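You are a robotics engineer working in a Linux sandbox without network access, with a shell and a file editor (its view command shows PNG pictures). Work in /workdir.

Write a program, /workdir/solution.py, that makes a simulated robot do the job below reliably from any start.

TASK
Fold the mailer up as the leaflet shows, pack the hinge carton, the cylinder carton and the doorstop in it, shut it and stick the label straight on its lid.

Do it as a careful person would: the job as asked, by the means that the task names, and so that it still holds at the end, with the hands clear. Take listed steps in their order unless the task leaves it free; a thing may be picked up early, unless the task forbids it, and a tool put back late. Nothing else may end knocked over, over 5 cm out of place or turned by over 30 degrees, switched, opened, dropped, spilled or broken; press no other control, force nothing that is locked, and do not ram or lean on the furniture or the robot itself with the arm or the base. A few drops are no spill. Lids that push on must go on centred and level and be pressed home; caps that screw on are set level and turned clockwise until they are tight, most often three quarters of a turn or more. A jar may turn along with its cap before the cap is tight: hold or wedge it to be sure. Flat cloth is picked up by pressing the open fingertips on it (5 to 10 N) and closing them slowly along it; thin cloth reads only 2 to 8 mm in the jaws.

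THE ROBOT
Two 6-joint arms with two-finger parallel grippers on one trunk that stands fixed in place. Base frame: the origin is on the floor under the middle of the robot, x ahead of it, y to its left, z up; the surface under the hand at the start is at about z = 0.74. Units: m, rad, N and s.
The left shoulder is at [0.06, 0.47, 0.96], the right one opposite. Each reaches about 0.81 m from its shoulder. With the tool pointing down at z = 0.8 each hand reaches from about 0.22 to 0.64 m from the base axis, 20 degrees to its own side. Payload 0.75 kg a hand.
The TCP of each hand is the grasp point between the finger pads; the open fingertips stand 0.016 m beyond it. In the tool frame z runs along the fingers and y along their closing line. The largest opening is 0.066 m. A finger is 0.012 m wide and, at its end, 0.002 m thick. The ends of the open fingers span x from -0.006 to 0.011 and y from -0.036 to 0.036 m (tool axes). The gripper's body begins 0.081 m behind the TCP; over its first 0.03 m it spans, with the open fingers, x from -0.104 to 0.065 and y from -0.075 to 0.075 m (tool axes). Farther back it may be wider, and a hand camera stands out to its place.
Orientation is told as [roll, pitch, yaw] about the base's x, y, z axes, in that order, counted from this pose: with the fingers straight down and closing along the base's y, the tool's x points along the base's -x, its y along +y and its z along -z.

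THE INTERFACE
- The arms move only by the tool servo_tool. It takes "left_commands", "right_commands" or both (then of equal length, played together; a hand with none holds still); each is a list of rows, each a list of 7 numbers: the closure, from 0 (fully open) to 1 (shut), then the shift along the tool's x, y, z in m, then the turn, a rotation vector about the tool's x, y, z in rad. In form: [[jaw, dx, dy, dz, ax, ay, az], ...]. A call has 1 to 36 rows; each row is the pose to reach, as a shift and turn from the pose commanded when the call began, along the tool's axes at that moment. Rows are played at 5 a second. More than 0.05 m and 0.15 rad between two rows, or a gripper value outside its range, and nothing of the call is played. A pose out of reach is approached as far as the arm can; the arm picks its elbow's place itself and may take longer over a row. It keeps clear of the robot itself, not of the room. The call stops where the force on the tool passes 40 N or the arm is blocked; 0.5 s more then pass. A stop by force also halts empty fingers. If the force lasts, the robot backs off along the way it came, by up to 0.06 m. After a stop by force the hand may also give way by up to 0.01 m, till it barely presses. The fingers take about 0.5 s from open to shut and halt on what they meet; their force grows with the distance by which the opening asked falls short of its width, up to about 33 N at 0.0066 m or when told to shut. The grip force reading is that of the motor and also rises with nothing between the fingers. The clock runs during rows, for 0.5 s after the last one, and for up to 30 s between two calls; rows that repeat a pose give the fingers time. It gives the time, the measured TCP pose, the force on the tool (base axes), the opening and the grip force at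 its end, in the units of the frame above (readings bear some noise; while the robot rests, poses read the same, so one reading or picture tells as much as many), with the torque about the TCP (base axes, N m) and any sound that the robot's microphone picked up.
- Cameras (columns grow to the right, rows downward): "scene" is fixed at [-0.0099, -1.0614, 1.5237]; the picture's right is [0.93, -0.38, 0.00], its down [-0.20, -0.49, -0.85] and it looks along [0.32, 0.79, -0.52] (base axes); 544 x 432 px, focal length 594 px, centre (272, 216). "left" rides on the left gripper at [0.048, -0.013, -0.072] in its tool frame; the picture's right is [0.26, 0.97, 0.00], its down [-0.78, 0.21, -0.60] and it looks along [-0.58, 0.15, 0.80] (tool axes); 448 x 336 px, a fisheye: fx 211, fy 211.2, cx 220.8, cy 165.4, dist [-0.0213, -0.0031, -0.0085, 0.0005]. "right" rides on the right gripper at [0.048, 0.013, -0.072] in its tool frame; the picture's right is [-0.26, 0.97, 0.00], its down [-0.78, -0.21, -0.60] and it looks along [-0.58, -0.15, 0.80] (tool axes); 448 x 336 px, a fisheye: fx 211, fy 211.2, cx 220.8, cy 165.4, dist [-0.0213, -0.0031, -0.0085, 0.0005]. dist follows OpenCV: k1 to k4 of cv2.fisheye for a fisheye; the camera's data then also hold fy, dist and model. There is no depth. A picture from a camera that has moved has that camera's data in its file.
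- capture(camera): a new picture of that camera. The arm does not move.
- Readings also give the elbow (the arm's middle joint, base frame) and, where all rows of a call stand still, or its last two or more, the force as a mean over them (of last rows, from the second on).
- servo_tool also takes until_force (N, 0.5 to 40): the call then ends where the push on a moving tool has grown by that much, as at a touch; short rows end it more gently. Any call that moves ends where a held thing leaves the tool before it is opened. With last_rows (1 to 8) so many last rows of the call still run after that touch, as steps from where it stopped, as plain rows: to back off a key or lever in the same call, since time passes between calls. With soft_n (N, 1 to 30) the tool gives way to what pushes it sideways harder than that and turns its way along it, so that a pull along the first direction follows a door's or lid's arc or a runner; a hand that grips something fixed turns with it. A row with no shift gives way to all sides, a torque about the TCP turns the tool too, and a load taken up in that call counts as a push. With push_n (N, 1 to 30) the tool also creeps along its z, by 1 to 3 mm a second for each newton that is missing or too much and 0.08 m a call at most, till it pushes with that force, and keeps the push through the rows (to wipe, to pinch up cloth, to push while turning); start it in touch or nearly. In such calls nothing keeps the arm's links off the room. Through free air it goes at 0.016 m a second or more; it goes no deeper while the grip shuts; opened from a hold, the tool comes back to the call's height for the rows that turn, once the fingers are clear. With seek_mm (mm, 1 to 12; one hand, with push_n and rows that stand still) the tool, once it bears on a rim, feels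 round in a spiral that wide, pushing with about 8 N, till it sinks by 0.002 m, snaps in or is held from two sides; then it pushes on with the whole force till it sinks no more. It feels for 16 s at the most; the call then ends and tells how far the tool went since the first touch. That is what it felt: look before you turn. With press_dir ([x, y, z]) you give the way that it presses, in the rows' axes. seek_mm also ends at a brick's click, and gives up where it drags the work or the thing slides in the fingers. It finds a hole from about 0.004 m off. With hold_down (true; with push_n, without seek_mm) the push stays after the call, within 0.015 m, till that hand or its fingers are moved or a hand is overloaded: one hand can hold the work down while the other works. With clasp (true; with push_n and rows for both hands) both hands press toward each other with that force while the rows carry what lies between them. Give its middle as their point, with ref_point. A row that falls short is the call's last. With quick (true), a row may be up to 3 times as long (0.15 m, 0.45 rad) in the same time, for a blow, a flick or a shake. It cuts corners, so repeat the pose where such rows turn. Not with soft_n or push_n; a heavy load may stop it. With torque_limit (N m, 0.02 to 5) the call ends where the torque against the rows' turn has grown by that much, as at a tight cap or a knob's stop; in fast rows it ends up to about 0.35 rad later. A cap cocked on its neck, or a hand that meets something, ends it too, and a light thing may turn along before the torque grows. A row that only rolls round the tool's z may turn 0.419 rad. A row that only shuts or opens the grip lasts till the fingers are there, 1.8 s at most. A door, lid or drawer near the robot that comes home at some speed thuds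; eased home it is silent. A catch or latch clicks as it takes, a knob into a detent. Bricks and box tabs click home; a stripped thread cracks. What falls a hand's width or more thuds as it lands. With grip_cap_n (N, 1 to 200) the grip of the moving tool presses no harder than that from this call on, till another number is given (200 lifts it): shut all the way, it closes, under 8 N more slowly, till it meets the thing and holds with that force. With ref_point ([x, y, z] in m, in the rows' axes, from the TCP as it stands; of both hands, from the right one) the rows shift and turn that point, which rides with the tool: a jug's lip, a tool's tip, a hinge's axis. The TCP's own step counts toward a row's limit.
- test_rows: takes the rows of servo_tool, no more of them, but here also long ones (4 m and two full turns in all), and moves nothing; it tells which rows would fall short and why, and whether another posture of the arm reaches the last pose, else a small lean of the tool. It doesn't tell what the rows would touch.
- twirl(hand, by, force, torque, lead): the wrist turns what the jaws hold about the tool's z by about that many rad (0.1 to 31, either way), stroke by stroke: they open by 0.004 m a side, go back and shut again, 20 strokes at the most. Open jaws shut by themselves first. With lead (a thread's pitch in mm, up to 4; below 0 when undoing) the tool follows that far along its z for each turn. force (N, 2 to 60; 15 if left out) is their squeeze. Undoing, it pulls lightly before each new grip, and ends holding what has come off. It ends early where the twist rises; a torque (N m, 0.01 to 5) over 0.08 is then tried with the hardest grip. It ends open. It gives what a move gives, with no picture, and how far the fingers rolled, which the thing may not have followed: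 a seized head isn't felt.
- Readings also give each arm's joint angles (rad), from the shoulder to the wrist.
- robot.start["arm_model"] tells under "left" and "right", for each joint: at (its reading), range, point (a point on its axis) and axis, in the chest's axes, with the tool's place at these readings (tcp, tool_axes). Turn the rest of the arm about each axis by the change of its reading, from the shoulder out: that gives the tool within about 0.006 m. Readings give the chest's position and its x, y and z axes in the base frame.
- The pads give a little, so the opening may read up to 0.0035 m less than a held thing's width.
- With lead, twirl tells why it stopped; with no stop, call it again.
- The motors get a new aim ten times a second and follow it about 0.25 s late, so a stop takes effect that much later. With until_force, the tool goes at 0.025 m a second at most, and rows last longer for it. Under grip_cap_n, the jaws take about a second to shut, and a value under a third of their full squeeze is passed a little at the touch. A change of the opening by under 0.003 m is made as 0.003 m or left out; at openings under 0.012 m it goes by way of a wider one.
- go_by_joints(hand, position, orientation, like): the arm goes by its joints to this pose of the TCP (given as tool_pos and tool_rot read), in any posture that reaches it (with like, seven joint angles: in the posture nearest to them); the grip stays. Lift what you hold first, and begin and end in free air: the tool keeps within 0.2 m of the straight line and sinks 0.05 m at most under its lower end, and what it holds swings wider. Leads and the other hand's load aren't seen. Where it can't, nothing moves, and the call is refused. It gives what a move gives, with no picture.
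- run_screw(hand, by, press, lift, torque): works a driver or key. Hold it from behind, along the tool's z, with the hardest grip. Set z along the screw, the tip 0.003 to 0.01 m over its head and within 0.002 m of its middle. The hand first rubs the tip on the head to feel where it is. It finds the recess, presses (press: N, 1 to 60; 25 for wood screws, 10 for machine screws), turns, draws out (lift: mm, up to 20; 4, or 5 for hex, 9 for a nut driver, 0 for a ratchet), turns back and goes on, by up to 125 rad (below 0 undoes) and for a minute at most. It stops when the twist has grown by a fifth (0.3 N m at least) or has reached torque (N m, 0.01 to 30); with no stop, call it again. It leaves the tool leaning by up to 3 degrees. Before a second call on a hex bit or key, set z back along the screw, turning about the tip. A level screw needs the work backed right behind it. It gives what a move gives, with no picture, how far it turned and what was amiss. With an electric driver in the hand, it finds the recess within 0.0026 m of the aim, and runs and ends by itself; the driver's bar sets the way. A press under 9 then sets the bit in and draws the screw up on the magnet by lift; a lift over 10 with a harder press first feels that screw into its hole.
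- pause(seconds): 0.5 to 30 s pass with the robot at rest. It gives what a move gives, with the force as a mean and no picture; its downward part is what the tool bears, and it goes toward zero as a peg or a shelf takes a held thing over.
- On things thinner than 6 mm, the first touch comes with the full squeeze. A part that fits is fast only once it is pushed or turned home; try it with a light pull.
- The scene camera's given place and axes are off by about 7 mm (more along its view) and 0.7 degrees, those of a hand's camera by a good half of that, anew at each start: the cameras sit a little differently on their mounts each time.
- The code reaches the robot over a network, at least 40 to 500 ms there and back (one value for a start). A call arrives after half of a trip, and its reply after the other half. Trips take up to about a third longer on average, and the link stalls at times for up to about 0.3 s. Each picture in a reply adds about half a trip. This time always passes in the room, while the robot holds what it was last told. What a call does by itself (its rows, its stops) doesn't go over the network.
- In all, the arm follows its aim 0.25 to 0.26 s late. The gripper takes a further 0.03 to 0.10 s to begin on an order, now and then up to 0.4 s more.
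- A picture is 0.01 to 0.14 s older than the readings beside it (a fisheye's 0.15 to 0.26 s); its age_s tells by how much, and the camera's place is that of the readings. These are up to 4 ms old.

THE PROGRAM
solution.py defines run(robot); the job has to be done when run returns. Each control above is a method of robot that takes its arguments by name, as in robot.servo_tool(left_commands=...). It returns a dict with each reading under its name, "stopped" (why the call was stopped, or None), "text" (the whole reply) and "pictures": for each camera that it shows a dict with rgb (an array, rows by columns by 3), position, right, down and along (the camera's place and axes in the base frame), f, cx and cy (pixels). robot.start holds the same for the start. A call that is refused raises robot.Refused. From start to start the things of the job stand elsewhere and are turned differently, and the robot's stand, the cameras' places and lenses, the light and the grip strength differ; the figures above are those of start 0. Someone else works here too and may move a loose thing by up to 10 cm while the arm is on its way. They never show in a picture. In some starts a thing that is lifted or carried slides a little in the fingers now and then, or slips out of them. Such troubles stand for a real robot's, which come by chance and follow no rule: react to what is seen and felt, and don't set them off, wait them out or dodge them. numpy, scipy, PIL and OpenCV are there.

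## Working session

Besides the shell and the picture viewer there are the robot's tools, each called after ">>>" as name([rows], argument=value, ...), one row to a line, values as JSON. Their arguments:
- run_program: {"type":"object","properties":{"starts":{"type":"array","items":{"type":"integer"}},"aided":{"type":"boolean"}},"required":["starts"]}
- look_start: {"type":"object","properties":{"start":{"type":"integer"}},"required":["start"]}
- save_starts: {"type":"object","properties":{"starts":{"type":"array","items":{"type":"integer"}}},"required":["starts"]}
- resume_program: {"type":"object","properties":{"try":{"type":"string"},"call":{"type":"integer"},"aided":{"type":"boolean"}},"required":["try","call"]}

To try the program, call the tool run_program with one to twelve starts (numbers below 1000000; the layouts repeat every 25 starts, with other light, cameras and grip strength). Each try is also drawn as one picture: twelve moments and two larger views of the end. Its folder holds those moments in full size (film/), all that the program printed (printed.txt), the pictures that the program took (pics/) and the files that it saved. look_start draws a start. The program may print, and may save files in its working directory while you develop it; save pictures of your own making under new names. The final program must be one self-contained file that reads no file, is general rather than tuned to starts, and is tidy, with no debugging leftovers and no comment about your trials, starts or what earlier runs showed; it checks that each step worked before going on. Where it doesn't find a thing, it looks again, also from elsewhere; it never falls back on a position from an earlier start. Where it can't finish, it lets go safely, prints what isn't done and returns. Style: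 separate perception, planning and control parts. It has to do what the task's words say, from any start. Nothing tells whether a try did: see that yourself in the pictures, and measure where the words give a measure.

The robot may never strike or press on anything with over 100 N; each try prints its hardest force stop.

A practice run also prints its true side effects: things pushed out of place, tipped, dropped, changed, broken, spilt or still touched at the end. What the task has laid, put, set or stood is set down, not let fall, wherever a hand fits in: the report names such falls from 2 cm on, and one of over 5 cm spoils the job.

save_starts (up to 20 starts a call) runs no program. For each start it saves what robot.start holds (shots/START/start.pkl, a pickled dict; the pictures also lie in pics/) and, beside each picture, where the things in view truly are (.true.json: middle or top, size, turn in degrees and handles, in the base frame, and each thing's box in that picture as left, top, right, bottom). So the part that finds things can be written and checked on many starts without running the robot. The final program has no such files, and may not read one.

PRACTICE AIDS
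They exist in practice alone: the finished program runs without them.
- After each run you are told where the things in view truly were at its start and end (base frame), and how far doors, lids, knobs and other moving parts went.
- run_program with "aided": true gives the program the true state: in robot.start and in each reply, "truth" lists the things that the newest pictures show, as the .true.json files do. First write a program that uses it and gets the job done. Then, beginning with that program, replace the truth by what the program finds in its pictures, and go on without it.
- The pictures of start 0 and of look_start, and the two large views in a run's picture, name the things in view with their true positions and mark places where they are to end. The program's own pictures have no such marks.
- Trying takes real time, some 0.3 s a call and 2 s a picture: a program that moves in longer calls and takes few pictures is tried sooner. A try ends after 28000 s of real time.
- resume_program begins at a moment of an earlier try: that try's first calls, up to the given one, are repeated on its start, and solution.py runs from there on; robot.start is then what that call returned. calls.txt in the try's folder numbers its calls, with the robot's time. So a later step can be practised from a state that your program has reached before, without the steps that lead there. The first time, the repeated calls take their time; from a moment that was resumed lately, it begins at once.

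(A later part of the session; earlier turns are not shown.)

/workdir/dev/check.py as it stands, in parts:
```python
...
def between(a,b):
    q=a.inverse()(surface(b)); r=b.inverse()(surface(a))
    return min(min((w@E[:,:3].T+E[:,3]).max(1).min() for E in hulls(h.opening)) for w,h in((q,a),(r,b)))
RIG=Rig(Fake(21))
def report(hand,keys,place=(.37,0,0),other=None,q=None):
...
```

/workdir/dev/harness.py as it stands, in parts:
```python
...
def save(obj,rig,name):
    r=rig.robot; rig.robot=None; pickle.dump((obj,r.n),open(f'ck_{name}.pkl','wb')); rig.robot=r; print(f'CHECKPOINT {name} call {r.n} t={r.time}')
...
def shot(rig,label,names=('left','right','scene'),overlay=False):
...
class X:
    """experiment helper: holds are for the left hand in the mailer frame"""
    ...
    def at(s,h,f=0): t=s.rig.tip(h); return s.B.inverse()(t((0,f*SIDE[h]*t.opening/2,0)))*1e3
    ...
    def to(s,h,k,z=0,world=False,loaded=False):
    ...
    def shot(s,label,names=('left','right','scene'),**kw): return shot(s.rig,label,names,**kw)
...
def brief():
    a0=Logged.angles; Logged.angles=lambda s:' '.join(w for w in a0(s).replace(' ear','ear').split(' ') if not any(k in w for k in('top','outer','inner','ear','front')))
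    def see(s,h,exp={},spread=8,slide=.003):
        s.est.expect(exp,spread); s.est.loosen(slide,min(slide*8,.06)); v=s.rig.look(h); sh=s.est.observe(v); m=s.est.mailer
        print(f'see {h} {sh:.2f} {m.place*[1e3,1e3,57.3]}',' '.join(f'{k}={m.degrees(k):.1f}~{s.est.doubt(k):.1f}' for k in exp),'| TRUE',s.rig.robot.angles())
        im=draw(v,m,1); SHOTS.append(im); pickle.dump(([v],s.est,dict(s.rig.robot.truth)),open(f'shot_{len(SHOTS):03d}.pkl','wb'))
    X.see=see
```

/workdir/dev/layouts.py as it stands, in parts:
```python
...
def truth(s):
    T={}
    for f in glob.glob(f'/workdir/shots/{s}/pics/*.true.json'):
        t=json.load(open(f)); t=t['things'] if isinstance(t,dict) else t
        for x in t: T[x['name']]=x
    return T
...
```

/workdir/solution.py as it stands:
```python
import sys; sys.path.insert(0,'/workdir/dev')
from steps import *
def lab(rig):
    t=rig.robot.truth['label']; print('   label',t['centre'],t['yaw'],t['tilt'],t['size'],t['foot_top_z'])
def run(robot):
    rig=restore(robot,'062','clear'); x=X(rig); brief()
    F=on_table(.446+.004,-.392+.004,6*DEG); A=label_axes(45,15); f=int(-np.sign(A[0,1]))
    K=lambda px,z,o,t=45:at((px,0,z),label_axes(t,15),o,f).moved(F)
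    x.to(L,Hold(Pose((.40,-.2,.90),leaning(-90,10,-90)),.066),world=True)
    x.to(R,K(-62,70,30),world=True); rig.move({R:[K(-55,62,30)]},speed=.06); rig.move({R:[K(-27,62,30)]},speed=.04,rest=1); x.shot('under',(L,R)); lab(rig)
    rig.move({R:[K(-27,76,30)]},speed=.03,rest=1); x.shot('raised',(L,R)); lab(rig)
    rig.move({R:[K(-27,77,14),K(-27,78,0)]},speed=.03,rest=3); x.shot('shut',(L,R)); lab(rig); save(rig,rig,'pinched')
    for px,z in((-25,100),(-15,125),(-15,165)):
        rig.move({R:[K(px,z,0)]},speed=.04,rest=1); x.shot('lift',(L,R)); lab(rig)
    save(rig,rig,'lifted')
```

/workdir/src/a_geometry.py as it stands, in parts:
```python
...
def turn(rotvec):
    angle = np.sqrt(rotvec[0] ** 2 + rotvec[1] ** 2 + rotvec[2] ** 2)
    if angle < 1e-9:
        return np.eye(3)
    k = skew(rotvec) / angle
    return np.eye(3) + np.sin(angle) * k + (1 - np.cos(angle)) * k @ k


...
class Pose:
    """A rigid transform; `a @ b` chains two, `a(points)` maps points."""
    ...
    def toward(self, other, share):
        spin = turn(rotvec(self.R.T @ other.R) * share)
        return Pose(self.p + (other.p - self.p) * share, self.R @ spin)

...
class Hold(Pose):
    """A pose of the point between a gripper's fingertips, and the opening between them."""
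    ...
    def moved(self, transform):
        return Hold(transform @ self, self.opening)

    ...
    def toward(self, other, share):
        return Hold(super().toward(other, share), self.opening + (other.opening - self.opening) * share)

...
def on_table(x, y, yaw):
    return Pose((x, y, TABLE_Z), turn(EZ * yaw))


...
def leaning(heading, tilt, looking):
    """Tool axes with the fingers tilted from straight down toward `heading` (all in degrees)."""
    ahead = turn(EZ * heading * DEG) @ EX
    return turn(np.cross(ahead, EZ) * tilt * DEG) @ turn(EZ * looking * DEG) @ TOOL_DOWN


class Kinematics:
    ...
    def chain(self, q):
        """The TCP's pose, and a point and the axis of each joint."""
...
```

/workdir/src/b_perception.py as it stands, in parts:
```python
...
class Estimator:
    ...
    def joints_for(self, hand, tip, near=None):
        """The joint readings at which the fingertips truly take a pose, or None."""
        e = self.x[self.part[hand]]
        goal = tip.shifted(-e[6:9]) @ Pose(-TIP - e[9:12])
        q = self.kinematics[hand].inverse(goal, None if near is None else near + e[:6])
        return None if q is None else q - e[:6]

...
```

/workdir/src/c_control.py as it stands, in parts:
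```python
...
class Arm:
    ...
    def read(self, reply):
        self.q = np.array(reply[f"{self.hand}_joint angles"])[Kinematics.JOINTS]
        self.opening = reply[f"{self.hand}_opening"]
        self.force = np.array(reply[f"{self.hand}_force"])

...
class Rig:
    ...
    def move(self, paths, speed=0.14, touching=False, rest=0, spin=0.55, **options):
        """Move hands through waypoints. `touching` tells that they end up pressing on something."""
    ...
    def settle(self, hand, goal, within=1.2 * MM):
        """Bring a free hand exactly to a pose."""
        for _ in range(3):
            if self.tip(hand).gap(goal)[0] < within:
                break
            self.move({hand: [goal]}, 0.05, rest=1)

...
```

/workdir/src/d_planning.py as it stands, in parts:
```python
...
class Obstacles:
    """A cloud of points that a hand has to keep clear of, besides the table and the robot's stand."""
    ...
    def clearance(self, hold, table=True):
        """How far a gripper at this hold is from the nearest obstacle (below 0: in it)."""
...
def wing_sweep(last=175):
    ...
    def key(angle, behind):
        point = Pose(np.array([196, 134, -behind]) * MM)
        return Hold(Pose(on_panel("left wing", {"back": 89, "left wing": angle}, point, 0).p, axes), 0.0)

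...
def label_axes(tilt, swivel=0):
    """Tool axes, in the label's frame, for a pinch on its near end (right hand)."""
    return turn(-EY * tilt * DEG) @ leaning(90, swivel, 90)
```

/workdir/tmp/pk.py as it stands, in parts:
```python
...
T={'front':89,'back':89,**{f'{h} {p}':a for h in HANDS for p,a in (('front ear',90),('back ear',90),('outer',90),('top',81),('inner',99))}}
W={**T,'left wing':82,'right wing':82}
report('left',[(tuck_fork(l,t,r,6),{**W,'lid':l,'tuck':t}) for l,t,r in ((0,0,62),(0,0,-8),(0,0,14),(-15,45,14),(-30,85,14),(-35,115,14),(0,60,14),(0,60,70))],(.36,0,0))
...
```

```bash
cd /workdir; python - <<'E'
import sys; sys.path.insert(0,'/workdir/dev')
from check import *
for p,a in(((.33,-.17,.87),leaning(-70,40,-70)),((.33,-.2,.87),leaning(-70,50,-70)),((.35,-.15,.87),leaning(-70,35,-75))):
    print(p,RIG.estimator.joints_for('left',Pose(p,a)))
F=on_table(.45,-.388,6*DEG)
for t in(45,25): print(RIG.estimator.joints_for('right',at((-27,0,70),label_axes(t,15)).moved(F)))
E
sed -i 's/Pose((.40,-.2,.90),leaning(-90,10,-90))/Pose((.33,-.17,.87),leaning(-70,40,-70))/' solution.py
```

```text
(0.33, -0.17, 0.87) [ 1.2  0.9  0.9  0.1  0.6 -0.1]
(0.33, -0.2, 0.87) [ 1.2  0.9  1.   0.1  0.4 -0.1]
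(0.35, -0.15, 0.87) [ 1.1  0.9  0.9  0.1  0.8 -0.2]
[0.1 0.2 2.6 2.5 0.5 2.1]
[ 0.1  0.2  2.4  1.   0.3 -2.6]
```

>>> resume_program(try="062_start21", call=419, aided=true)

```text
start 21: the program crashed; ended at 538 s after 0 calls; force stops 0; side effects: none; picture: runs/064_start21/film.png
truly, at the start (base frame, m): mailer middle [0.353, -0.014, 0.741], turned -85.0 degrees; hinge carton middle [0.369, 0.321, 0.749], turned 62.0 degrees; mailer inside top [0.357, -0.014, 0.743], turned -85.0 degrees; cylinder carton middle [0.471, 0.327, 0.75], turned -37.0 degrees; doorstop middle [0.607, 0.208, 0.75], turned -28.0 degrees; label middle [0.446, -0.392, 0.815], turned -84.0 degrees; mailer right outer wall middle [0.365, -0.149, 0.741], turned to 0.0 degrees (shut 90.0, open 0.0); mailer right front ear middle [0.272, -0.149, 0.741], turned to -0.0 degrees (shut 90.0, open 0.0); mailer right wall top middle [0.368, -0.184, 0.741], turned to 0.0 degrees (shut 90.0, open 0.0); mailer front wall middle [0.26, -0.023, 0.741], turned to 0.0 degrees (shut 90.0, open 0.0); mailer right back ear middle [0.455, -0.133, 0.741], turned to 0.0 degrees (shut 90.0, open 0.0); mailer right inner wall middle [0.371, -0.218, 0.741], turned to 0.0 degrees (shut 90.0, open 0.0); mailer back wall middle [0.445, -0.006, 0.741], turned to -0.0 degrees (shut 90.0, open 0.0); mailer left outer wall middle [0.341, 0.12, 0.741], turned to 0.0 degrees (shut 90.0, open 0.0); mailer left front ear middle [0.25, 0.104, 0.741], turned to -0.0 degrees (shut 90.0, open 0.0); mailer right lid wing middle [0.547, -0.113, 0.741], turned to 0.0 degrees (shut 90.0, open 0.0)
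truly, at the end (base frame, m): cylinder carton middle [0.471, 0.327, 0.75], turned -37.0 degrees; doorstop middle [0.607, 0.208, 0.75], turned -28.0 degrees; label middle [0.446, -0.392, 0.815], turned -84.0 degrees; mailer lid middle [0.362, -0.001, 0.802], turned to 91.0 degrees (shut 90.0, open 0.0); mailer front wall middle [0.3, 0.001, 0.773], turned to 89.2 degrees (shut 90.0, open 0.0); mailer tuck flap middle [0.303, 0.001, 0.772], turned to 88.6 degrees (shut 90.0, open 0.0); mailer left wall top middle [0.365, 0.099, 0.805], turned to 80.9 degrees (shut 90.0, open 0.0); mailer right wall top middle [0.359, -0.101, 0.805], turned to 80.8 degrees (shut 90.0, open 0.0); mailer left lid wing middle [0.365, 0.091, 0.779], turned to 89.1 degrees (shut 90.0, open 0.0); mailer right lid wing middle [0.36, -0.093, 0.779], turned to 89.1 degrees (shut 90.0, open 0.0); mailer back wall middle [0.423, -0.002, 0.773], turned to 91.2 degrees (shut 90.0, open 0.0); mailer left inner wall middle [0.364, 0.096, 0.775], turned to 98.3 degrees (shut 90.0, open 0.0); mailer right front ear middle [0.325, -0.1, 0.772], turned to 89.5 degrees (shut 90.0, open 0.0); mailer right inner wall middle [0.36, -0.097, 0.775], turned to 98.5 degrees (shut 90.0, open 0.0); mailer left outer wall middle [0.365, 0.103, 0.773], turned to 89.6 degrees (shut 90.0, open 0.0); mailer right outer wall middle [0.359, -0.104, 0.773], turned to 89.6 degrees (shut 90.0, open 0.0)
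truly, parts that move: mailer right outer wall turns from 90 (shut) to 0 (open) degrees: 0 at the start, 0 to 89.6 on the way, 89.6 at the end; mailer right front ear turns from 90 (shut) to 0 (open) degrees: -0 at the start, -0 to 89.5 on the way, 89.5 at the end; mailer right wall top turns from 90 (shut) to 0 (open) degrees: 0 at the start, 0 to 80.8 on the way, 80.8 at the end; mailer front wall turns from 90 (shut) to 0 (open) degrees: 0 at the start, 0 to 89.2 on the way, 89.2 at the end; mailer right back ear turns from 90 (shut) to 0 (open) degrees: 0 at the start, 0 to 0 on the way, 0 at the end; mailer right inner wall turns from 90 (shut) to 0 (open) degrees: 0 at the start, 0 to 98.5 on the way, 98.5 at the end; mailer back wall turns from 90 (shut) to 0 (open) degrees: -0 at the start, -0 to 91.2 on the way, 91.2 at the end; mailer left outer wall turns from 90 (shut) to 0 (open) degrees: 0 at the start, 0 to 89.6 on the way, 89.6 at the end
route 0.005 None 0.5
Traceback (most recent call last):
  File "solution.py", line 9, in run
    x.to(L,Hold(Pose((.33,-.17,.87),leaning(-70,40,-70)),.066),world=True)
    ~~~~^^^^^^^^^^^^^^^^^^^^^^^^^^^^^^^^^^^^^^^^^^^^^^^^^^^^^^^^^^^^^^^^^^
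  File "/workdir/dev/harness.py", line 85, in to
    r=s.rig.follow({h:r},{h:g.opening})
  File "/workdir/src/c_control.py", line 218, in follow
    for a, b in zip(route[:-1], route[1:]):
                    ~~~~~^^^^^
TypeError: 'NoneType' object is not subscriptable
```

```bash
cd /workdir; cat > dev/dry.py <<'E'
"""dev: run solution.py against a kinematic stand-in (no pictures)"""
import sys,os,runpy,collections; sys.path.insert(0,'/workdir/dev'); os.chdir('/workdir/tmp')
import harness; from harness import *
class Dummy:
    start={}; Refused=RuntimeError
    def capture(s,**k): return {'text':'','pictures':{}}
    def pause(s,**k): return {'text':''}
def send(s,steps,options,resume=True):
    for h in steps[0]:
        a=s.arms[h]; a.command,a.jaw=steps[-1][h]; a.q=a.aim; a.opening=(1-a.jaw)*.066
    s.robot.time+=len(steps)/5+.5
Rig._send=send; Rig.wait=lambda s,t=0:None
X.shot=X.see=X.ang=lambda *a,**k:None; harness.brief=lambda:None; harness.save=lambda *a:None
r0=harness.restore
def restore(*a):
    r=r0(*a); r.robot.truth=collections.defaultdict(lambda:collections.defaultdict(float)); return r
harness.restore=restore
runpy.run_path('/workdir/solution.py')['run'](Dummy()); print('dry ok')
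E
python - <<'E'
s=open('/workdir/solution.py').read()
l="    x.to(L,Hold(Pose((.33,-.17,.87),leaning(-70,40,-70)),.066),world=True)\n"
s=s.replace(l,'').replace("x.to(R,K(-62,70,30),world=True); ","x.to(R,K(-62,70,30),world=True)\n"+l+"    ")
open('/workdir/solution.py','w').write(s)
E
python dev/dry.py
```

```text
   label 0.0 0.0 0.0 0.0 0.0
   label 0.0 0.0 0.0 0.0 0.0
   label 0.0 0.0 0.0 0.0 0.0
   label 0.0 0.0 0.0 0.0 0.0
   label 0.0 0.0 0.0 0.0 0.0Traceback (most recent call last):
  File "/workdir/dev/dry.py", line 18, in <module>
    runpy.run_path('/workdir/solution.py')['run'](Dummy()); print('dry ok')
    ~~~~~~~~~~~~~~~~~~~~~~~~~~~~~~~~~~~~~~~~~~~~~^^^^^^^^^
  File "/workdir/solution.py", line 15, in run
    rig.move({R:[K(px,z,0)]},speed=.04,rest=1); x.shot('lift',(L,R)); lab(rig)
    ~~~~~~~~^^^^^^^^^^^^^^^^^^^^^^^^^^^^^^^^^^
  File "/workdir/src/c_control.py", line 191, in move
    return self.play(tracks, rest, **options)
           ~~~~~~~~~^^^^^^^^^^^^^^^^^^^^^^^^^
  File "/workdir/src/c_control.py", line 139, in play
    raise Setback(f"the {hand} arm cannot reach {np.round(track[-1].p, 3)}")
sol.Setback: the right arm cannot reach [ 0.4 -0.4  0.9]
```

```bash
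cd /workdir; cat > tmp/t2.py <<'E'
import sys; sys.path.insert(0,'/workdir/dev')
from check import *
from layouts import truth
est=RIG.estimator; R='right'
def ok(keys,ob):
    q=est.joints_for(R,keys[0]); m=9;c=9
    if q is None: return None
    for a,b in zip(keys[:-1],keys[1:]):
        for s in(0,.33,.66,1):
            h=a.toward(b,s); q=est.joints_for(R,h,q)
            if q is None or q[2]<.25: return None
            m=min(m,abs(q[4])); J=est.kinematics[R].chain(q)[1]; fa=np.linspace(J[2],J[4],12)
            c=min(c,ob.clearance(h)-.02,np.maximum(fa[:,0]-.175,fa[:,2]-.86).min()-.04)
    return m,c
ob=Obstacles([])
for s in range(25):
    t=truth(s)['label']; F=on_table(*t['centre'][:2],(t['yaw']+90)*DEG); out=[]
    for tilt in(55,45,35,25):
        good=[]
        for sw in(-45,-30,-15,0,15,30,45):
            A=label_axes(tilt,sw); f=int(-np.sign(A[0,1]))
            r=ok([at((x,0,z),A,o,f).moved(F) for x,z,o in((-55,62,30),(-27,62,30),(-27,78,0),(-15,140,0))],ob)
            if r and r[0]>.3 and r[1]>0.003: good.append(sw)
        out.append(f'{tilt}:{good}')
    print(s,t['centre'][:2],t['yaw']+90,*out)
for tilt in(65,55,45,35):
    good=[]
    for sw in(-45,-30,-15,0,15,30,45):
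        A=label_axes(tilt,sw); F=on_table(.365,-.02,0); r=ok([at((x,0,z),A,0).moved(F) for x,z in((-10,130),(-28,72),(-70,72))],ob)
        if r and r[0]>.3 and r[1]>0.003: good.append(sw)
    print('place',tilt,good)
E
python tmp/t2.py | sed 's/, /,/g'
```

```text
0 [0.439,-0.427] -13.0 55:[-45,-30,-15,0,15,30,45] 45:[-45,-30,-15,0,30,45] 35:[-45,-30,-15] 25:[-45,-30,-15,0]
1 [0.509,-0.203] -36.0 55:[-15,0,15,30,45] 45:[-30,-15,0,15,30,45] 35:[-30,-15,0,15,30] 25:[-15,0,15]
2 [0.458,-0.363] 21.0 55:[-45,-30,-15,0,15,30,45] 45:[-45,-30,-15,15,30,45] 35:[-45,-30,-15] 25:[-45,-30,-15,15,30]
3 [0.318,-0.482] -5.0 55:[] 45:[] 35:[] 25:[]
4 [0.436,-0.343] 31.0 55:[-30,-15,0,15,30,45] 45:[-45,-30,15,30,45] 35:[-45,-30] 25:[-45,-30,15,30]
5 [0.49,-0.283] -27.0 55:[-45,-30,-15,0,15,30] 45:[-45,-30,-15,0,15,30] 35:[-45,-30,-15,0,15,45] 25:[-45,-30,-15,0,15]
6 [0.387,-0.49] -7.0 55:[-45,-30,-15,0,15,30,45] 45:[-45,-30,-15,15,30,45] 35:[-45,-30,-15] 25:[-45,-30,-15,15]
7 [0.364,-0.396] 25.0 55:[15,30,45] 45:[15,30,45] 35:[-45,-30,45] 25:[-45,-30]
8 [0.541,-0.412] -33.0 55:[-45,-30,-15,0,15,30,45] 45:[-45,-30,-15,0,15,45] 35:[-45,-30,-15,0] 25:[-45,-30,-15,0]
9 [0.619,-0.258] 12.0 55:[-45,-30,-15,30,45] 45:[-45,-30,-15] 35:[-45,-30,-15,30,45] 25:[-45,-30,-15,0,15,30,45]
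10 [0.396,-0.301] -10.0 55:[-45,-30,-15,0,15,30,45] 45:[-45,-30,-15,0,15,45] 35:[-45,-30,-15,0,45] 25:[-45,-30,-15,0]
11 [0.478,-0.441] 17.0 55:[-45,-30,-15,0,15,30,45] 45:[-45,-30,15,30,45] 35:[-45,-30] 25:[-45,-30,15,30,45]
12 [0.441,-0.406] 27.0 55:[-45,-30,0,15,30,45] 45:[-45,-30,0,15,30,45] 35:[-45,-30] 25:[-45,-30,15]
13 [0.53,-0.295] -12.0 55:[-45,-30,-15,0,15,45] 45:[-45,-30,-15,0,45] 35:[-45,-30,-15,0] 25:[-45,-30,-15,0,45]
14 [0.486,-0.203] 0.0 55:[-45,-30,-15,0,15,45] 45:[-45,-30,-15,0,45] 35:[-45,-30,-15,0] 25:[-45,-30,-15,0,45]
15 [0.388,-0.433] 9.0 55:[-30,-15,15,30,45] 45:[-45,-30,-15,15,30,45] 35:[-45,-30,-15] 25:[-45,-30,-15,15]
16 [0.56,-0.272] 3.0 55:[-45,-30,-15,0,30,45] 45:[-45,-30,-15,0] 35:[-45,-30,-15,0] 25:[-45,-30,-15,0,15,30,45]
17 [0.484,-0.226] 36.0 55:[-45,-30,-15,0,15,30,45] 45:[-45,-30] 35:[-45,-30] 25:[-45,-30,-15,0,15,30,45]
18 [0.481,-0.308] 4.0 55:[-45,-30,-15,0,30,45] 45:[-45,-30,-15,0,30,45] 35:[-45,-30,-15] 25:[-45,-30,-15,0,30,45]
19 [0.449,-0.362] -14.0 55:[-45,-30,-15,0,15,45] 45:[-45,-30,-15,0,30,45] 35:[-45,-30,-15,0] 25:[-45,-30,-15,0]
20 [0.463,-0.264] 9.0 55:[-45,-30,-15,0,30,45] 45:[-45,-30,-15,0,30,45] 35:[-45,-30,-15] 25:[-45,-30,-15,0,30,45]
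21 [0.446,-0.392] 6.0 55:[-45,-30,-15,0,15,30,45] 45:[-45,-30,-15,15,30,45] 35:[-45,-30,-15] 25:[-45,-30,-15,15,30]
22 [0.512,-0.277] -35.0 55:[-30,-15,0,15,30,45] 45:[-30,-15,0,15,30,45] 35:[-30,-15,0,15] 25:[-30,-15,0,15]
23 [0.312,-0.274] -31.0 55:[-45] 45:[-45] 35:[-45,-30] 25:[-45,-30,-15]
24 [0.557,-0.267] 19.0 55:[-45,-30,-15,15,30,45] 45:[-45,-30,-15] 35:[-45,-30,-15,15,30,45] 25:[-45,-30,-15,0,15,30,45]
place 65 []
place 55 []
place 45 []
place 35 [-30,0,15]
```

```bash
cd /workdir; sed -i 's/label_axes(45,15)/label_axes(45,-25)/; s/label_axes(t,15)/label_axes(t,-25)/' solution.py; python dev/dry.py | tail -1
```

```text
dry ok
```

>>> resume_program(try="062_start21", call=419, aided=true)

```text
start 21: the program ran to its end; ended at 557 s after 21 calls; force stops 0; side effects: order label is still touched; picture: runs/065_start21/film.png
truly, at the start (base frame, m): mailer middle [0.353, -0.014, 0.741], turned -85.0 degrees; hinge carton middle [0.369, 0.321, 0.749], turned 62.0 degrees; mailer inside top [0.357, -0.014, 0.743], turned -85.0 degrees; cylinder carton middle [0.471, 0.327, 0.75], turned -37.0 degrees; doorstop middle [0.607, 0.208, 0.75], turned -28.0 degrees; label middle [0.446, -0.392, 0.815], turned -84.0 degrees; mailer right outer wall middle [0.365, -0.149, 0.741], turned to 0.0 degrees (shut 90.0, open 0.0); mailer right front ear middle [0.272, -0.149, 0.741], turned to -0.0 degrees (shut 90.0, open 0.0); mailer right wall top middle [0.368, -0.184, 0.741], turned to 0.0 degrees (shut 90.0, open 0.0); mailer front wall middle [0.26, -0.023, 0.741], turned to 0.0 degrees (shut 90.0, open 0.0); mailer right back ear middle [0.455, -0.133, 0.741], turned to 0.0 degrees (shut 90.0, open 0.0); mailer right inner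 wall middle [0.371, -0.218, 0.741], turned to 0.0 degrees (shut 90.0, open 0.0); mailer back wall middle [0.445, -0.006, 0.741], turned to -0.0 degrees (shut 90.0, open 0.0); mailer left outer wall middle [0.341, 0.12, 0.741], turned to 0.0 degrees (shut 90.0, open 0.0); mailer left front ear middle [0.25, 0.104, 0.741], turned to -0.0 degrees (shut 90.0, open 0.0); mailer right lid wing middle [0.547, -0.113, 0.741], turned to 0.0 degrees (shut 90.0, open 0.0)
truly, at the end (base frame, m): cylinder carton middle [0.471, 0.327, 0.75], turned -37.0 degrees; doorstop middle [0.607, 0.208, 0.75], turned -28.0 degrees; label middle [0.443, -0.395, 0.88], turned -84.0 degrees; mailer right wall top middle [0.359, -0.101, 0.805], turned to 80.8 degrees (shut 90.0, open 0.0); mailer right front ear middle [0.325, -0.1, 0.772], turned to 89.5 degrees (shut 90.0, open 0.0); mailer right outer wall middle [0.359, -0.104, 0.773], turned to 89.6 degrees (shut 90.0, open 0.0); mailer right lid wing middle [0.36, -0.093, 0.779], turned to 89.1 degrees (shut 90.0, open 0.0); mailer right inner wall middle [0.36, -0.097, 0.775], turned to 98.5 degrees (shut 90.0, open 0.0); label feeder middle [0.489, -0.387, 0.777], turned -84.0 degrees; mailer lid middle [0.362, -0.001, 0.802], turned to 91.0 degrees (shut 90.0, open 0.0); mailer front wall middle [0.3, 0.001, 0.773], turned to 89.2 degrees (shut 90.0, open 0.0); mailer back wall middle [0.423, -0.002, 0.773], turned to 91.2 degrees (shut 90.0, open 0.0); mailer left wall top middle [0.365, 0.099, 0.805], turned to 80.9 degrees (shut 90.0, open 0.0); mailer left outer wall middle [0.365, 0.103, 0.773], turned to 89.6 degrees (shut 90.0, open 0.0)
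truly, parts that move: mailer right outer wall turns from 90 (shut) to 0 (open) degrees: 0 at the start, 0 to 89.6 on the way, 89.6 at the end; mailer right front ear turns from 90 (shut) to 0 (open) degrees: -0 at the start, -0 to 89.5 on the way, 89.5 at the end; mailer right wall top turns from 90 (shut) to 0 (open) degrees: 0 at the start, 0 to 80.8 on the way, 80.8 at the end; mailer front wall turns from 90 (shut) to 0 (open) degrees: 0 at the start, 0 to 89.2 on the way, 89.2 at the end; mailer right back ear turns from 90 (shut) to 0 (open) degrees: 0 at the start, 0 to 0 on the way, 0 at the end; mailer right inner wall turns from 90 (shut) to 0 (open) degrees: 0 at the start, 0 to 98.5 on the way, 98.5 at the end; mailer back wall turns from 90 (shut) to 0 (open) degrees: -0 at the start, -0 to 91.2 on the way, 91.2 at the end; mailer left outer wall turns from 90 (shut) to 0 (open) degrees: 0 at the start, 0 to 89.6 on the way, 89.6 at the end
under | lid=91 tuck=89 Lwing=89 Rwing=89 back=91 | l:[ -30.8 -173.9  130.9] Fz0 o65.9 r:[  76.7 -390.    73. ] Fz3 o29.8
   label [0.446, -0.392, 0.815] -84.0 0 [0.062, 0.08, 0.0] [0.815, 0.816]
raised | Rwing=89 lid=91 back=91 | l:[ -30.7 -174.2  130.3] Fz1 o65.9 r:[  76.4 -392.3   86.1] Fz-5 o29.8
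   label [0.447, -0.392, 0.818] -84.0 0 [0.062, 0.08, 0.0] [0.815, 0.821]
shut | Rwing=89 lid=91 back=91 | l:[ -31.8 -175.   130.7] Fz1 o65.9 r:[  73.4 -390.8   87.4] Fz10 o0.2
   label [0.45, -0.391, 0.824] -84.0 0 [0.062, 0.08, 0.0] [0.815, 0.833]
CHECKPOINT pinched call 431 t=551.1
lift | Rwing=89 lid=91 back=91 | l:[ -31.8 -175.   130.7] Fz2 o65.9 r:[  64.1 -392.5   96.1] Fz-6 o0.0
   label [0.439, -0.393, 0.829] -83.0 17 [0.062, 0.08, 0.0] [0.815, 0.843]
lift | Rwing=89 lid=91 back=91 | l:[ -31.5 -175.1  130.2] Fz1 o65.9 r:[  75.8 -390.9  122.8] Fz-6 o0.0
   label [0.445, -0.393, 0.842] -84.0 43 [0.062, 0.08, 0.0] [0.815, 0.87]
lift | Rwing=89 lid=91 back=91 | l:[ -31.5 -175.1  130.2] Fz1 o65.9 r:[  77.2 -393.3  163.9] Fz-6 o0.0
   label [0.443, -0.395, 0.88] -84.0 49 [0.062, 0.08, 0.0] [0.85, 0.91]
CHECKPOINT lifted call 440 t=556.6
```

View /workdir/runs/065_start21/shots.png

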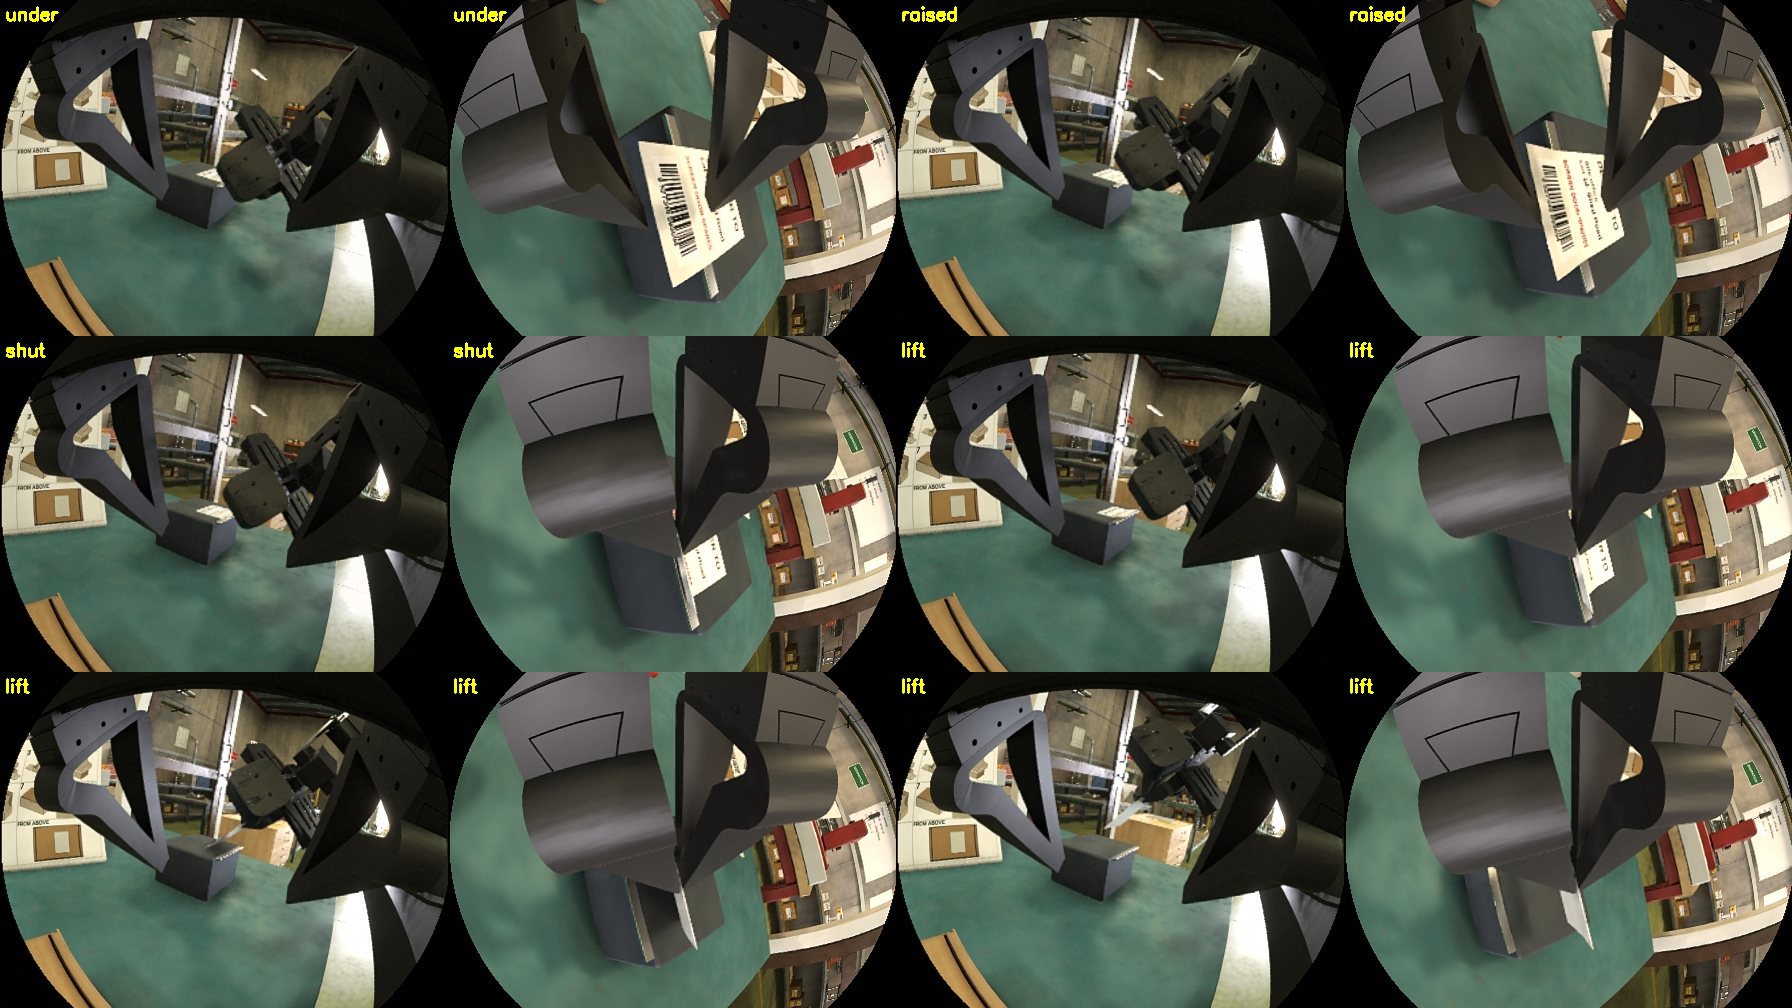

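```bash
cd /workdir; cat > tmp/t1.py <<'E'
import sys; sys.path.insert(0,'/workdir/dev')
from check import *
T={'front':89,'back':89,'left wing':89,'right wing':89,'lid':91,'tuck':89}
for h in HANDS: T.update({f'{h} front ear':90,f'{h} back ear':90,f'{h} outer':90,f'{h} top':81,f'{h} inner':99})
P=(.365,0,0)
O=at((20,-20,66),leaning(-100,35,-100),0)
for sw in(-25,25):
  report('right',[(at((x,-20,z),label_axes(t,sw),0),T) for x,z,t in((-4,135,45),(-4,115,45),(-20,95,45),(-26,72,45),(-50,80,45))],P,other=O)
report('left',[(O,T)],P)
E
python tmp/t1.py
```

```text
[ -4. -20. 135.]       o 0 z123/123 st 999 q3 0.86 q4 -0.8 q5 1.63 q6 -0.0 oth-17
[ -4. -20. 115.]       o 0 z103/103 st  75 q3 0.88 q4 -0.8 q5 1.60 q6 0.0 oth-21
[-20. -20.  95.]       o 0 z 83/ 83 st  38 q3 0.93 q4 -0.8 q5 1.58 q6 0.1 oth-20
[-26. -20.  72.]       o 0 z 60/ 60 st  19 q3 0.94 q4 -0.8 q5 1.55 q6 0.1 oth-18 lid:f++3 lid:f-+3
[-50. -20.  80.]       o 0 z 68/ 68 st  -5 q3 0.99 q4 -0.8 q5 1.57 q6 0.1 oth-5
[ -4. -20. 135.]       o 0 z126/126 st 999 q3 1.89 q4 -1.4 q5 0.43 q6 0.6 oth8
[ -4. -20. 115.]       o 0 z106/106 st  74 q3 1.90 q4 -1.6 q5 0.43 q6 0.8 oth4
[-20. -20.  95.]       o 0 z 86/ 86 st  38 q3 1.93 q4 -1.7 q5 0.46 q6 0.9 oth10
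[-26. -20.  72.]       o 0 z 63/ 63 st  16 q3 1.94 q4 -1.8 q5 0.48 q6 1.1 oth23 lid:f++3 lid:f-+3
[-50. -20.  80.]       o 0 z 71/ 71 st  -5 q3 1.98 q4 -1.7 q5 0.51 q6 1.0 oth25
[ 20. -20.  66.]       o 0 z 63/ 95 st 148 q3 1.34 q4 0.7 q5 0.78 q6 -1.4  lid:f--1 lid:f+-1
```

```bash
cd /workdir; cat > solution.py <<'E'
import sys; sys.path.insert(0,'/workdir/dev')
from steps import *
def lab(rig):
    t=rig.robot.truth['label']; m=rig.robot.truth.get('lid'); print('   label',t['centre'],t['yaw'],t['tilt'],t['size'],t['foot_top_z'],'lid',m['centre'])
def run(robot):
    rig=restore(robot,'065','lifted'); x=X(rig); brief()
    f=int(-np.sign(label_axes(45)[0,1]))
    K=lambda px,z,o=0,t=45:at((px,-20,z),label_axes(t,-25),o,f).moved(x.B)
    x.to(L,at((90,190,130),leaning(-110,30,-110)))
    x.to(R,K(-4,170),world=True); rig.move({R:[K(-4,125)]},speed=.06); rig.settle(R,K(-4,122)); x.shot('over',(L,R)); lab(rig); save(rig,rig,'over')
    for P in(((-4,115),(-11,106)),((-17,96),(-22,85)),((-25,73),)):
        rig.move({R:[K(*p) for p in P]},speed=.03,rest=1); x.shot('down',(L,)); lab(rig)
    rig.move({R:[K(-25,73,16)]},speed=.03,rest=2); x.shot('open',(L,R)); lab(rig)
    for p in((-35,72),(-48,72),(-50,100)):
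        rig.move({R:[K(*p,16)]},speed=.03,rest=1); x.shot('out',(L,)); lab(rig)
    save(rig,rig,'laid')
E
python dev/dry.py | tail -1
```

```text
Traceback (most recent call last):
  File "/workdir/dev/dry.py", line 18, in <module>
    runpy.run_path('/workdir/solution.py')['run'](Dummy()); print('dry ok')
    ~~~~~~~~~~~~~~~~~~~~~~~~~~~~~~~~~~~~~~~~~~~~~^^^^^^^^^
  File "/workdir/solution.py", line 10, in run
    x.to(R,K(-4,170),world=True); rig.move({R:[K(-4,125)]},speed=.06); rig.settle(R,K(-4,122)); x.shot('over',(L,R)); lab(rig); save(rig,rig,'over')
                                                                                                                      ~~~^^^^^
  File "/workdir/solution.py", line 4, in lab
    t=rig.robot.truth['label']; m=rig.robot.truth.get('lid'); print('   label',t['centre'],t['yaw'],t['tilt'],t['size'],t['foot_top_z'],'lid',m['centre'])
                                                                                                                                              ~^^^^^^^^^^
TypeError: 'NoneType' object is not subscriptable
```

>>> resume_program(try="065_start21", call=440, aided=true)

```text
start 21: the program ran to its end; ended at 580 s after 23 calls; force stops 0; side effects: none; picture: runs/066_start21/film.png
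truly, at the start (base frame, m): mailer middle [0.353, -0.014, 0.741], turned -85.0 degrees; hinge carton middle [0.369, 0.321, 0.749], turned 62.0 degrees; mailer inside top [0.357, -0.014, 0.743], turned -85.0 degrees; cylinder carton middle [0.471, 0.327, 0.75], turned -37.0 degrees; doorstop middle [0.607, 0.208, 0.75], turned -28.0 degrees; label middle [0.446, -0.392, 0.815], turned -84.0 degrees; mailer right outer wall middle [0.365, -0.149, 0.741], turned to 0.0 degrees (shut 90.0, open 0.0); mailer right front ear middle [0.272, -0.149, 0.741], turned to -0.0 degrees (shut 90.0, open 0.0); mailer right wall top middle [0.368, -0.184, 0.741], turned to 0.0 degrees (shut 90.0, open 0.0); mailer front wall middle [0.26, -0.023, 0.741], turned to 0.0 degrees (shut 90.0, open 0.0); mailer right back ear middle [0.455, -0.133, 0.741], turned to 0.0 degrees (shut 90.0, open 0.0); mailer right inner wall middle [0.371, -0.218, 0.741], turned to 0.0 degrees (shut 90.0, open 0.0); mailer back wall middle [0.445, -0.006, 0.741], turned to -0.0 degrees (shut 90.0, open 0.0); mailer left outer wall middle [0.341, 0.12, 0.741], turned to 0.0 degrees (shut 90.0, open 0.0); mailer left front ear middle [0.25, 0.104, 0.741], turned to -0.0 degrees (shut 90.0, open 0.0); mailer right lid wing middle [0.547, -0.113, 0.741], turned to 0.0 degrees (shut 90.0, open 0.0)
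truly, at the end (base frame, m): cylinder carton middle [0.471, 0.327, 0.75], turned -37.0 degrees; doorstop middle [0.607, 0.208, 0.75], turned -28.0 degrees; label middle [0.324, -0.027, 0.804], turned -105.0 degrees; mailer lid middle [0.327, -0.007, 0.802], turned to 91.0 degrees (shut 90.0, open 0.0); mailer tuck flap middle [0.27, 0.009, 0.772], turned to 88.6 degrees (shut 90.0, open 0.0); mailer front wall middle [0.267, 0.01, 0.773], turned to 89.2 degrees (shut 90.0, open 0.0); mailer right wall top middle [0.299, -0.103, 0.805], turned to 80.8 degrees (shut 90.0, open 0.0); mailer right lid wing middle [0.302, -0.096, 0.779], turned to 89.1 degrees (shut 90.0, open 0.0); mailer back wall middle [0.385, -0.024, 0.773], turned to 91.1 degrees (shut 90.0, open 0.0); mailer right inner wall middle [0.3, -0.1, 0.775], turned to 98.5 degrees (shut 90.0, open 0.0); mailer right front ear middle [0.266, -0.094, 0.772], turned to 89.5 degrees (shut 90.0, open 0.0); mailer left wall top middle [0.354, 0.089, 0.805], turned to 80.9 degrees (shut 90.0, open 0.0); mailer right outer wall middle [0.298, -0.107, 0.773], turned to 89.6 degrees (shut 90.0, open 0.0); mailer left inner wall middle [0.353, 0.086, 0.775], turned to 98.3 degrees (shut 90.0, open 0.0); mailer left outer wall middle [0.355, 0.093, 0.773], turned to 89.6 degrees (shut 90.0, open 0.0); label feeder middle [0.489, -0.387, 0.777], turned -84.0 degrees
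truly, parts that move: mailer right outer wall turns from 90 (shut) to 0 (open) degrees: 0 at the start, 0 to 89.6 on the way, 89.6 at the end; mailer right front ear turns from 90 (shut) to 0 (open) degrees: -0 at the start, -0 to 89.5 on the way, 89.5 at the end; mailer right wall top turns from 90 (shut) to 0 (open) degrees: 0 at the start, 0 to 80.8 on the way, 80.8 at the end; mailer front wall turns from 90 (shut) to 0 (open) degrees: 0 at the start, 0 to 89.2 on the way, 89.2 at the end; mailer right back ear turns from 90 (shut) to 0 (open) degrees: 0 at the start, 0 to 0 on the way, 0 at the end; mailer right inner wall turns from 90 (shut) to 0 (open) degrees: 0 at the start, 0 to 98.5 on the way, 98.5 at the end; mailer back wall turns from 90 (shut) to 0 (open) degrees: -0 at the start, -0 to 91.2 on the way, 91.1 at the end; mailer left outer wall turns from 90 (shut) to 0 (open) degrees: 0 at the start, 0 to 89.6 on the way, 89.6 at the end
over | lid=91 back=91 Lwing=89 tuck=89 Rwing=89 | l:[ 88.1 190.4 128.9] Fz-3 o65.9 r:[ -3.8 -18.4 123.4] Fz-2 o0.0
   label [0.376, -0.021, 0.84] -91.0 49 [0.062, 0.08, 0.0] [0.81, 0.87] lid [0.362, -0.001, 0.802]
CHECKPOINT over call 448 t=567.7
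down | lid=91 tuck=89 Rwing=89 back=91 | l:[ 88.2 190.4 129.4] Fz-2 o65.9 r:[ -9.8 -19.3 107.3] Fz2 o0.0
   label [0.375, -0.021, 0.83] -91.0 36 [0.062, 0.08, 0.0] [0.805, 0.854] lid [0.362, -0.001, 0.802]
down | lid=91 tuck=89 Rwing=89 back=91 | l:[ 88.2 190.4 129.4] Fz-2 o65.9 r:[-20.7 -20.1  85.4] Fz2 o0.0
   label [0.368, -0.021, 0.819] -91.0 14 [0.062, 0.08, 0.0] [0.805, 0.832] lid [0.362, -0.001, 0.802]
down | lid=91 tuck=89 Rwing=89 back=91 | l:[ 88.3 190.  130.5] Fz-3 o65.9 r:[-23.2 -19.7  76.3] Fz7 o0.0
   label [0.366, -0.022, 0.813] -91.0 4 [0.062, 0.08, 0.0] [0.803, 0.822] lid [0.361, -0.001, 0.802]
open | lid=91 tuck=89 Rwing=89 back=91 | l:[ 88.8 190.8 130.5] Fz-2 o65.9 r:[-23.  -20.1  73. ] Fz-1 o15.8
   label [0.364, -0.022, 0.809] -91.0 2 [0.062, 0.08, 0.0] [0.803, 0.815] lid [0.361, -0.001, 0.802]
out | lid=91 Rwing=89 back=91 | l:[ 88.4 191.  130.9] Fz-3 o65.9 r:[-29.1 -20.2  75.2] Fz-6 o15.8
   label [0.357, -0.024, 0.81] -94.0 2 [0.062, 0.08, 0.0] [0.803, 0.816] lid [0.355, -0.003, 0.802]
out | lid=91 Rwing=89 back=91 | l:[ 88.6 191.2 131.3] Fz-3 o65.9 r:[-40.5 -20.1  76.7] Fz-5 o15.8
   label [0.345, -0.026, 0.81] -98.0 2 [0.062, 0.08, 0.0] [0.803, 0.817] lid [0.344, -0.005, 0.802]
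out | lid=91 Rwing=89 back=91 | l:[ 88.6 191.2 131.3] Fz-2 o65.9 r:[-44.6 -20.9 102.3] Fz-5 o15.8
   label [0.324, -0.027, 0.804] -105.0 2 [0.062, 0.08, 0.0] [0.802, 0.806] lid [0.327, -0.007, 0.802]
CHECKPOINT laid call 463 t=579.7
```

```bash
cd /workdir; cat > tmp/t2.py <<'E'
import sys; sys.path.insert(0,'/workdir/dev')
from check import *
from layouts import truth
est=RIG.estimator; R='right'
ob=Obstacles([])
def ok(keys,h=R):
    q=est.joints_for(h,keys[0]); m=9;c=9;e=9
    if q is None: return None
    for a,b in zip(keys[:-1],keys[1:]):
        for s in(0,.5,1):
            k=a.toward(b,s); q=est.joints_for(h,k,q)
            if q is None or q[2]<.25: return None
            m=min(m,abs(q[4])); J=est.kinematics[h].chain(q)[1]; fa=np.linspace(J[2],J[4],12); e=min(e,q[2])
            c=min(c,ob.clearance(k)-.02,np.maximum(fa[:,0]-.175,fa[:,2]-.86).min()-.04)
    return m,c,e
AX=lambda t,sw,lk:turn(-EY*t*DEG)@leaning(90,sw,lk)
F=on_table(.365,-.02,0)
for lk in(90,-90):
  for sw in(-30,-15,0,15,30):
    A=AX(45,sw,lk); r=ok([at((x,0,z),A,0).moved(F) for x,z in((-4,125),(-26,72),(-40,76))])
    best=[]
    for hd,t,l in((-110,25,0),(-110,25,180),(-120,30,-120),(-90,30,0),(-130,20,-30),(-90,30,180)):
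        O=at((20,0,66),leaning(hd,t,l),0); rr=ok([O.moved(F)]*2,'left')
        best.append(f"{between(at((-26,0,72),A,16),O)*1e3:3.0f}" if rr else '  -')
    n=[]
    for s in range(25):
        t=truth(s)['label']; G=on_table(*t['centre'][:2],(t['yaw']+90)*DEG); good=False
        for tilt in(55,45,35,25):
            B=AX(tilt,sw,lk); f=int(-np.sign(B[0,1])); rr=ok([at((x,0,z),B,o,f).moved(G) for x,z,o in((-50,62,24),(-27,62,24),(-27,78,0),(-15,140,0))])
            good|=bool(rr and rr[0]>.3 and rr[1]>0)
        if not good: n.append(s)
    print(lk,sw,r and np.round(r,2).tolist(),*best,'fails',n)
t=truth(3)['label']; G=on_table(*t['centre'][:2],(t['yaw']+90)*DEG)
for lk in(90,-90):
  for tilt in(55,45,35,25,15):
    print(lk,tilt,[ (lambda r:r and np.round(r[:2],2).tolist())(ok([at((x,0,z),AX(tilt,sw,lk),o,int(-np.sign(AX(tilt,sw,lk)[0,1]))).moved(G) for x,z,o in((-45,62,24),(-27,62,24),(-27,78,0),(-15,140,0))])) for sw in(-60,-45,-30,0,30,45,60)])
print(est.kinematics[R].limits.T.round(2).tolist())
E
python tmp/t2.py
```

```text
90 -30 [1.69, 0.01, 0.67]  -4 -21 -14  -8   5 -22 fails [3]
90 -15 [1.3, 0.0, 1.17]   4 -21  -9  -2   5 -22 fails [3, 7, 12]
90 0 [0.94, 0.01, 1.5]   8 -19   9   3  10 -12 fails [3, 7, 15, 23]
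90 15 [0.62, 0.0, 1.76]  14   4  13   8   7  -3 fails [3, 18, 20, 23]
90 30 [0.35, 0.0, 1.95]  19  14  14  15   9   9 fails [3, 13, 14, 23]
-90 -30 None  -3 -21 -14  -7   5 -21 fails [3]
-90 -15 [1.27, 0.0, 1.23]   4 -21  -3  -2   5 -21 fails [3, 7, 12]
-90 0 [0.92, 0.01, 1.55]   8 -10  14   3  10 -13 fails [3, 23]
-90 15 [0.61, 0.0, 1.8]  15   7  13   9   7  -5 fails [0, 3, 18, 20, 23]
-90 30 [0.34, 0.01, 1.98]  20  14  14  15   9   9 fails [3, 13, 14, 23]
90 55 [[1.31, -0.01], [1.15, -0.02], [1.04, -0.04], None, [1.04, -0.04], [1.13, -0.04], [1.28, -0.03]]
90 45 [[1.28, -0.0], [1.09, -0.02], [0.91, -0.01], [0.13, -0.01], [0.9, -0.02], [1.06, -0.02], [1.24, -0.02]]
90 35 [[1.25, -0.0], [1.04, -0.0], [0.81, -0.0], [0.12, -0.0], None, [1.01, -0.01], [1.22, -0.01]]
90 25 [[1.24, -0.01], [1.02, 0.01], [0.76, 0.0], [0.08, 0.0], None, None, None]
90 15 [[1.25, -0.01], [1.02, 0.02], [0.78, 0.02], [0.31, 0.01], [0.74, 0.02], None, None]
-90 55 [[1.31, -0.01], [1.15, -0.03], [1.04, -0.04], None, [1.04, -0.04], [1.14, -0.04], [1.28, -0.03]]
-90 45 [[1.28, -0.01], [1.09, -0.02], [0.91, -0.01], None, [0.9, -0.02], [1.07, -0.02], [1.25, -0.02]]
-90 35 [[1.25, -0.0], [1.04, -0.0], None, None, [0.78, -0.01], [1.01, -0.0], [1.22, -0.01]]
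-90 25 [None, None, None, [0.07, 0.0], [0.72, -0.0], [0.98, 0.0], [1.21, -0.01]]
-90 15 [None, None, [0.78, 0.02], [0.31, 0.01], [0.74, 0.01], [0.99, 0.01], [1.21, -0.01]]
[[-3.05, -1.82, 0.03, -3.05, -1.83, -3.05], [3.05, 1.22, 3.11, 3.05, 2.2, 3.05]]
```

```bash
cd /workdir; python - <<'E'
s=open('tmp/t2.py').read()
s=s[:s.index('for lk in(90,-90):')]+'''
for hd,t,l in((-110,25,0),(-120,30,-120),(-120,30,-30),(-130,25,-30),(-130,30,-130),(-140,30,-140),(-110,35,-110),(-110,35,-20)):
    O=at((50,0,65),leaning(hd,t,l),0); rr=ok([O.moved(F)]*2,'left')
    print(hd,t,l,rr and np.round(rr,2).tolist(),[round(min(between(at(p,AX(45,sw,lk),o),O) for p,o in(((-26,0,72),16),((-30,0,100),16)))*1e3) for lk in(90,-90) for sw in(-30,-15,0,15,30)],
      [round(min(between(at((x,y,65),leaning(h2,t2,l2),0),O) for x in(-38,36) for y in(-22,22))*1e3) for h2,t2,l2 in((40,30,130),(40,30,-50),(60,35,180),(60,35,-120))])
'''
open('tmp/t3.py','w').write(s)
E
python tmp/t3.py
```

```text
-110 25 0 [1.1, 0.04, 0.94] [15, 26, 30, 32, 33, 15, 26, 30, 32, 33] [-22, -21, -18, -19]
-120 30 -120 [1.2, 0.04, 0.87] [8, 12, 20, 27, 26, 8, 12, 24, 28, 27] [-20, -19, -11, -11]
-120 30 -30 [1.22, 0.04, 0.83] [21, 26, 33, 31, 36, 21, 29, 33, 32, 35] [-20, -20, -17, -19]
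-130 25 -30 [1.43, 0.04, 0.56] [26, 29, 31, 33, 31, 26, 28, 33, 32, 32] [-22, -21, -20, -22]
-130 30 -130 [1.38, 0.04, 0.66] [12, 18, 27, 26, 26, 12, 19, 26, 26, 26] [-20, -20, -14, -11]
-140 30 -140 None [17, 25, 26, 25, 25, 17, 24, 26, 25, 25] [-21, -21, -13, -11]
-110 35 -110 [1.01, 0.04, 1.08] [5, 10, 18, 27, 29, 7, 10, 22, 31, 30] [-21, -21, -5, -6]
-110 35 -20 [1.02, 0.04, 1.06] [16, 26, 28, 33, 36, 16, 26, 31, 35, 37] [-22, -21, -14, -14]
```

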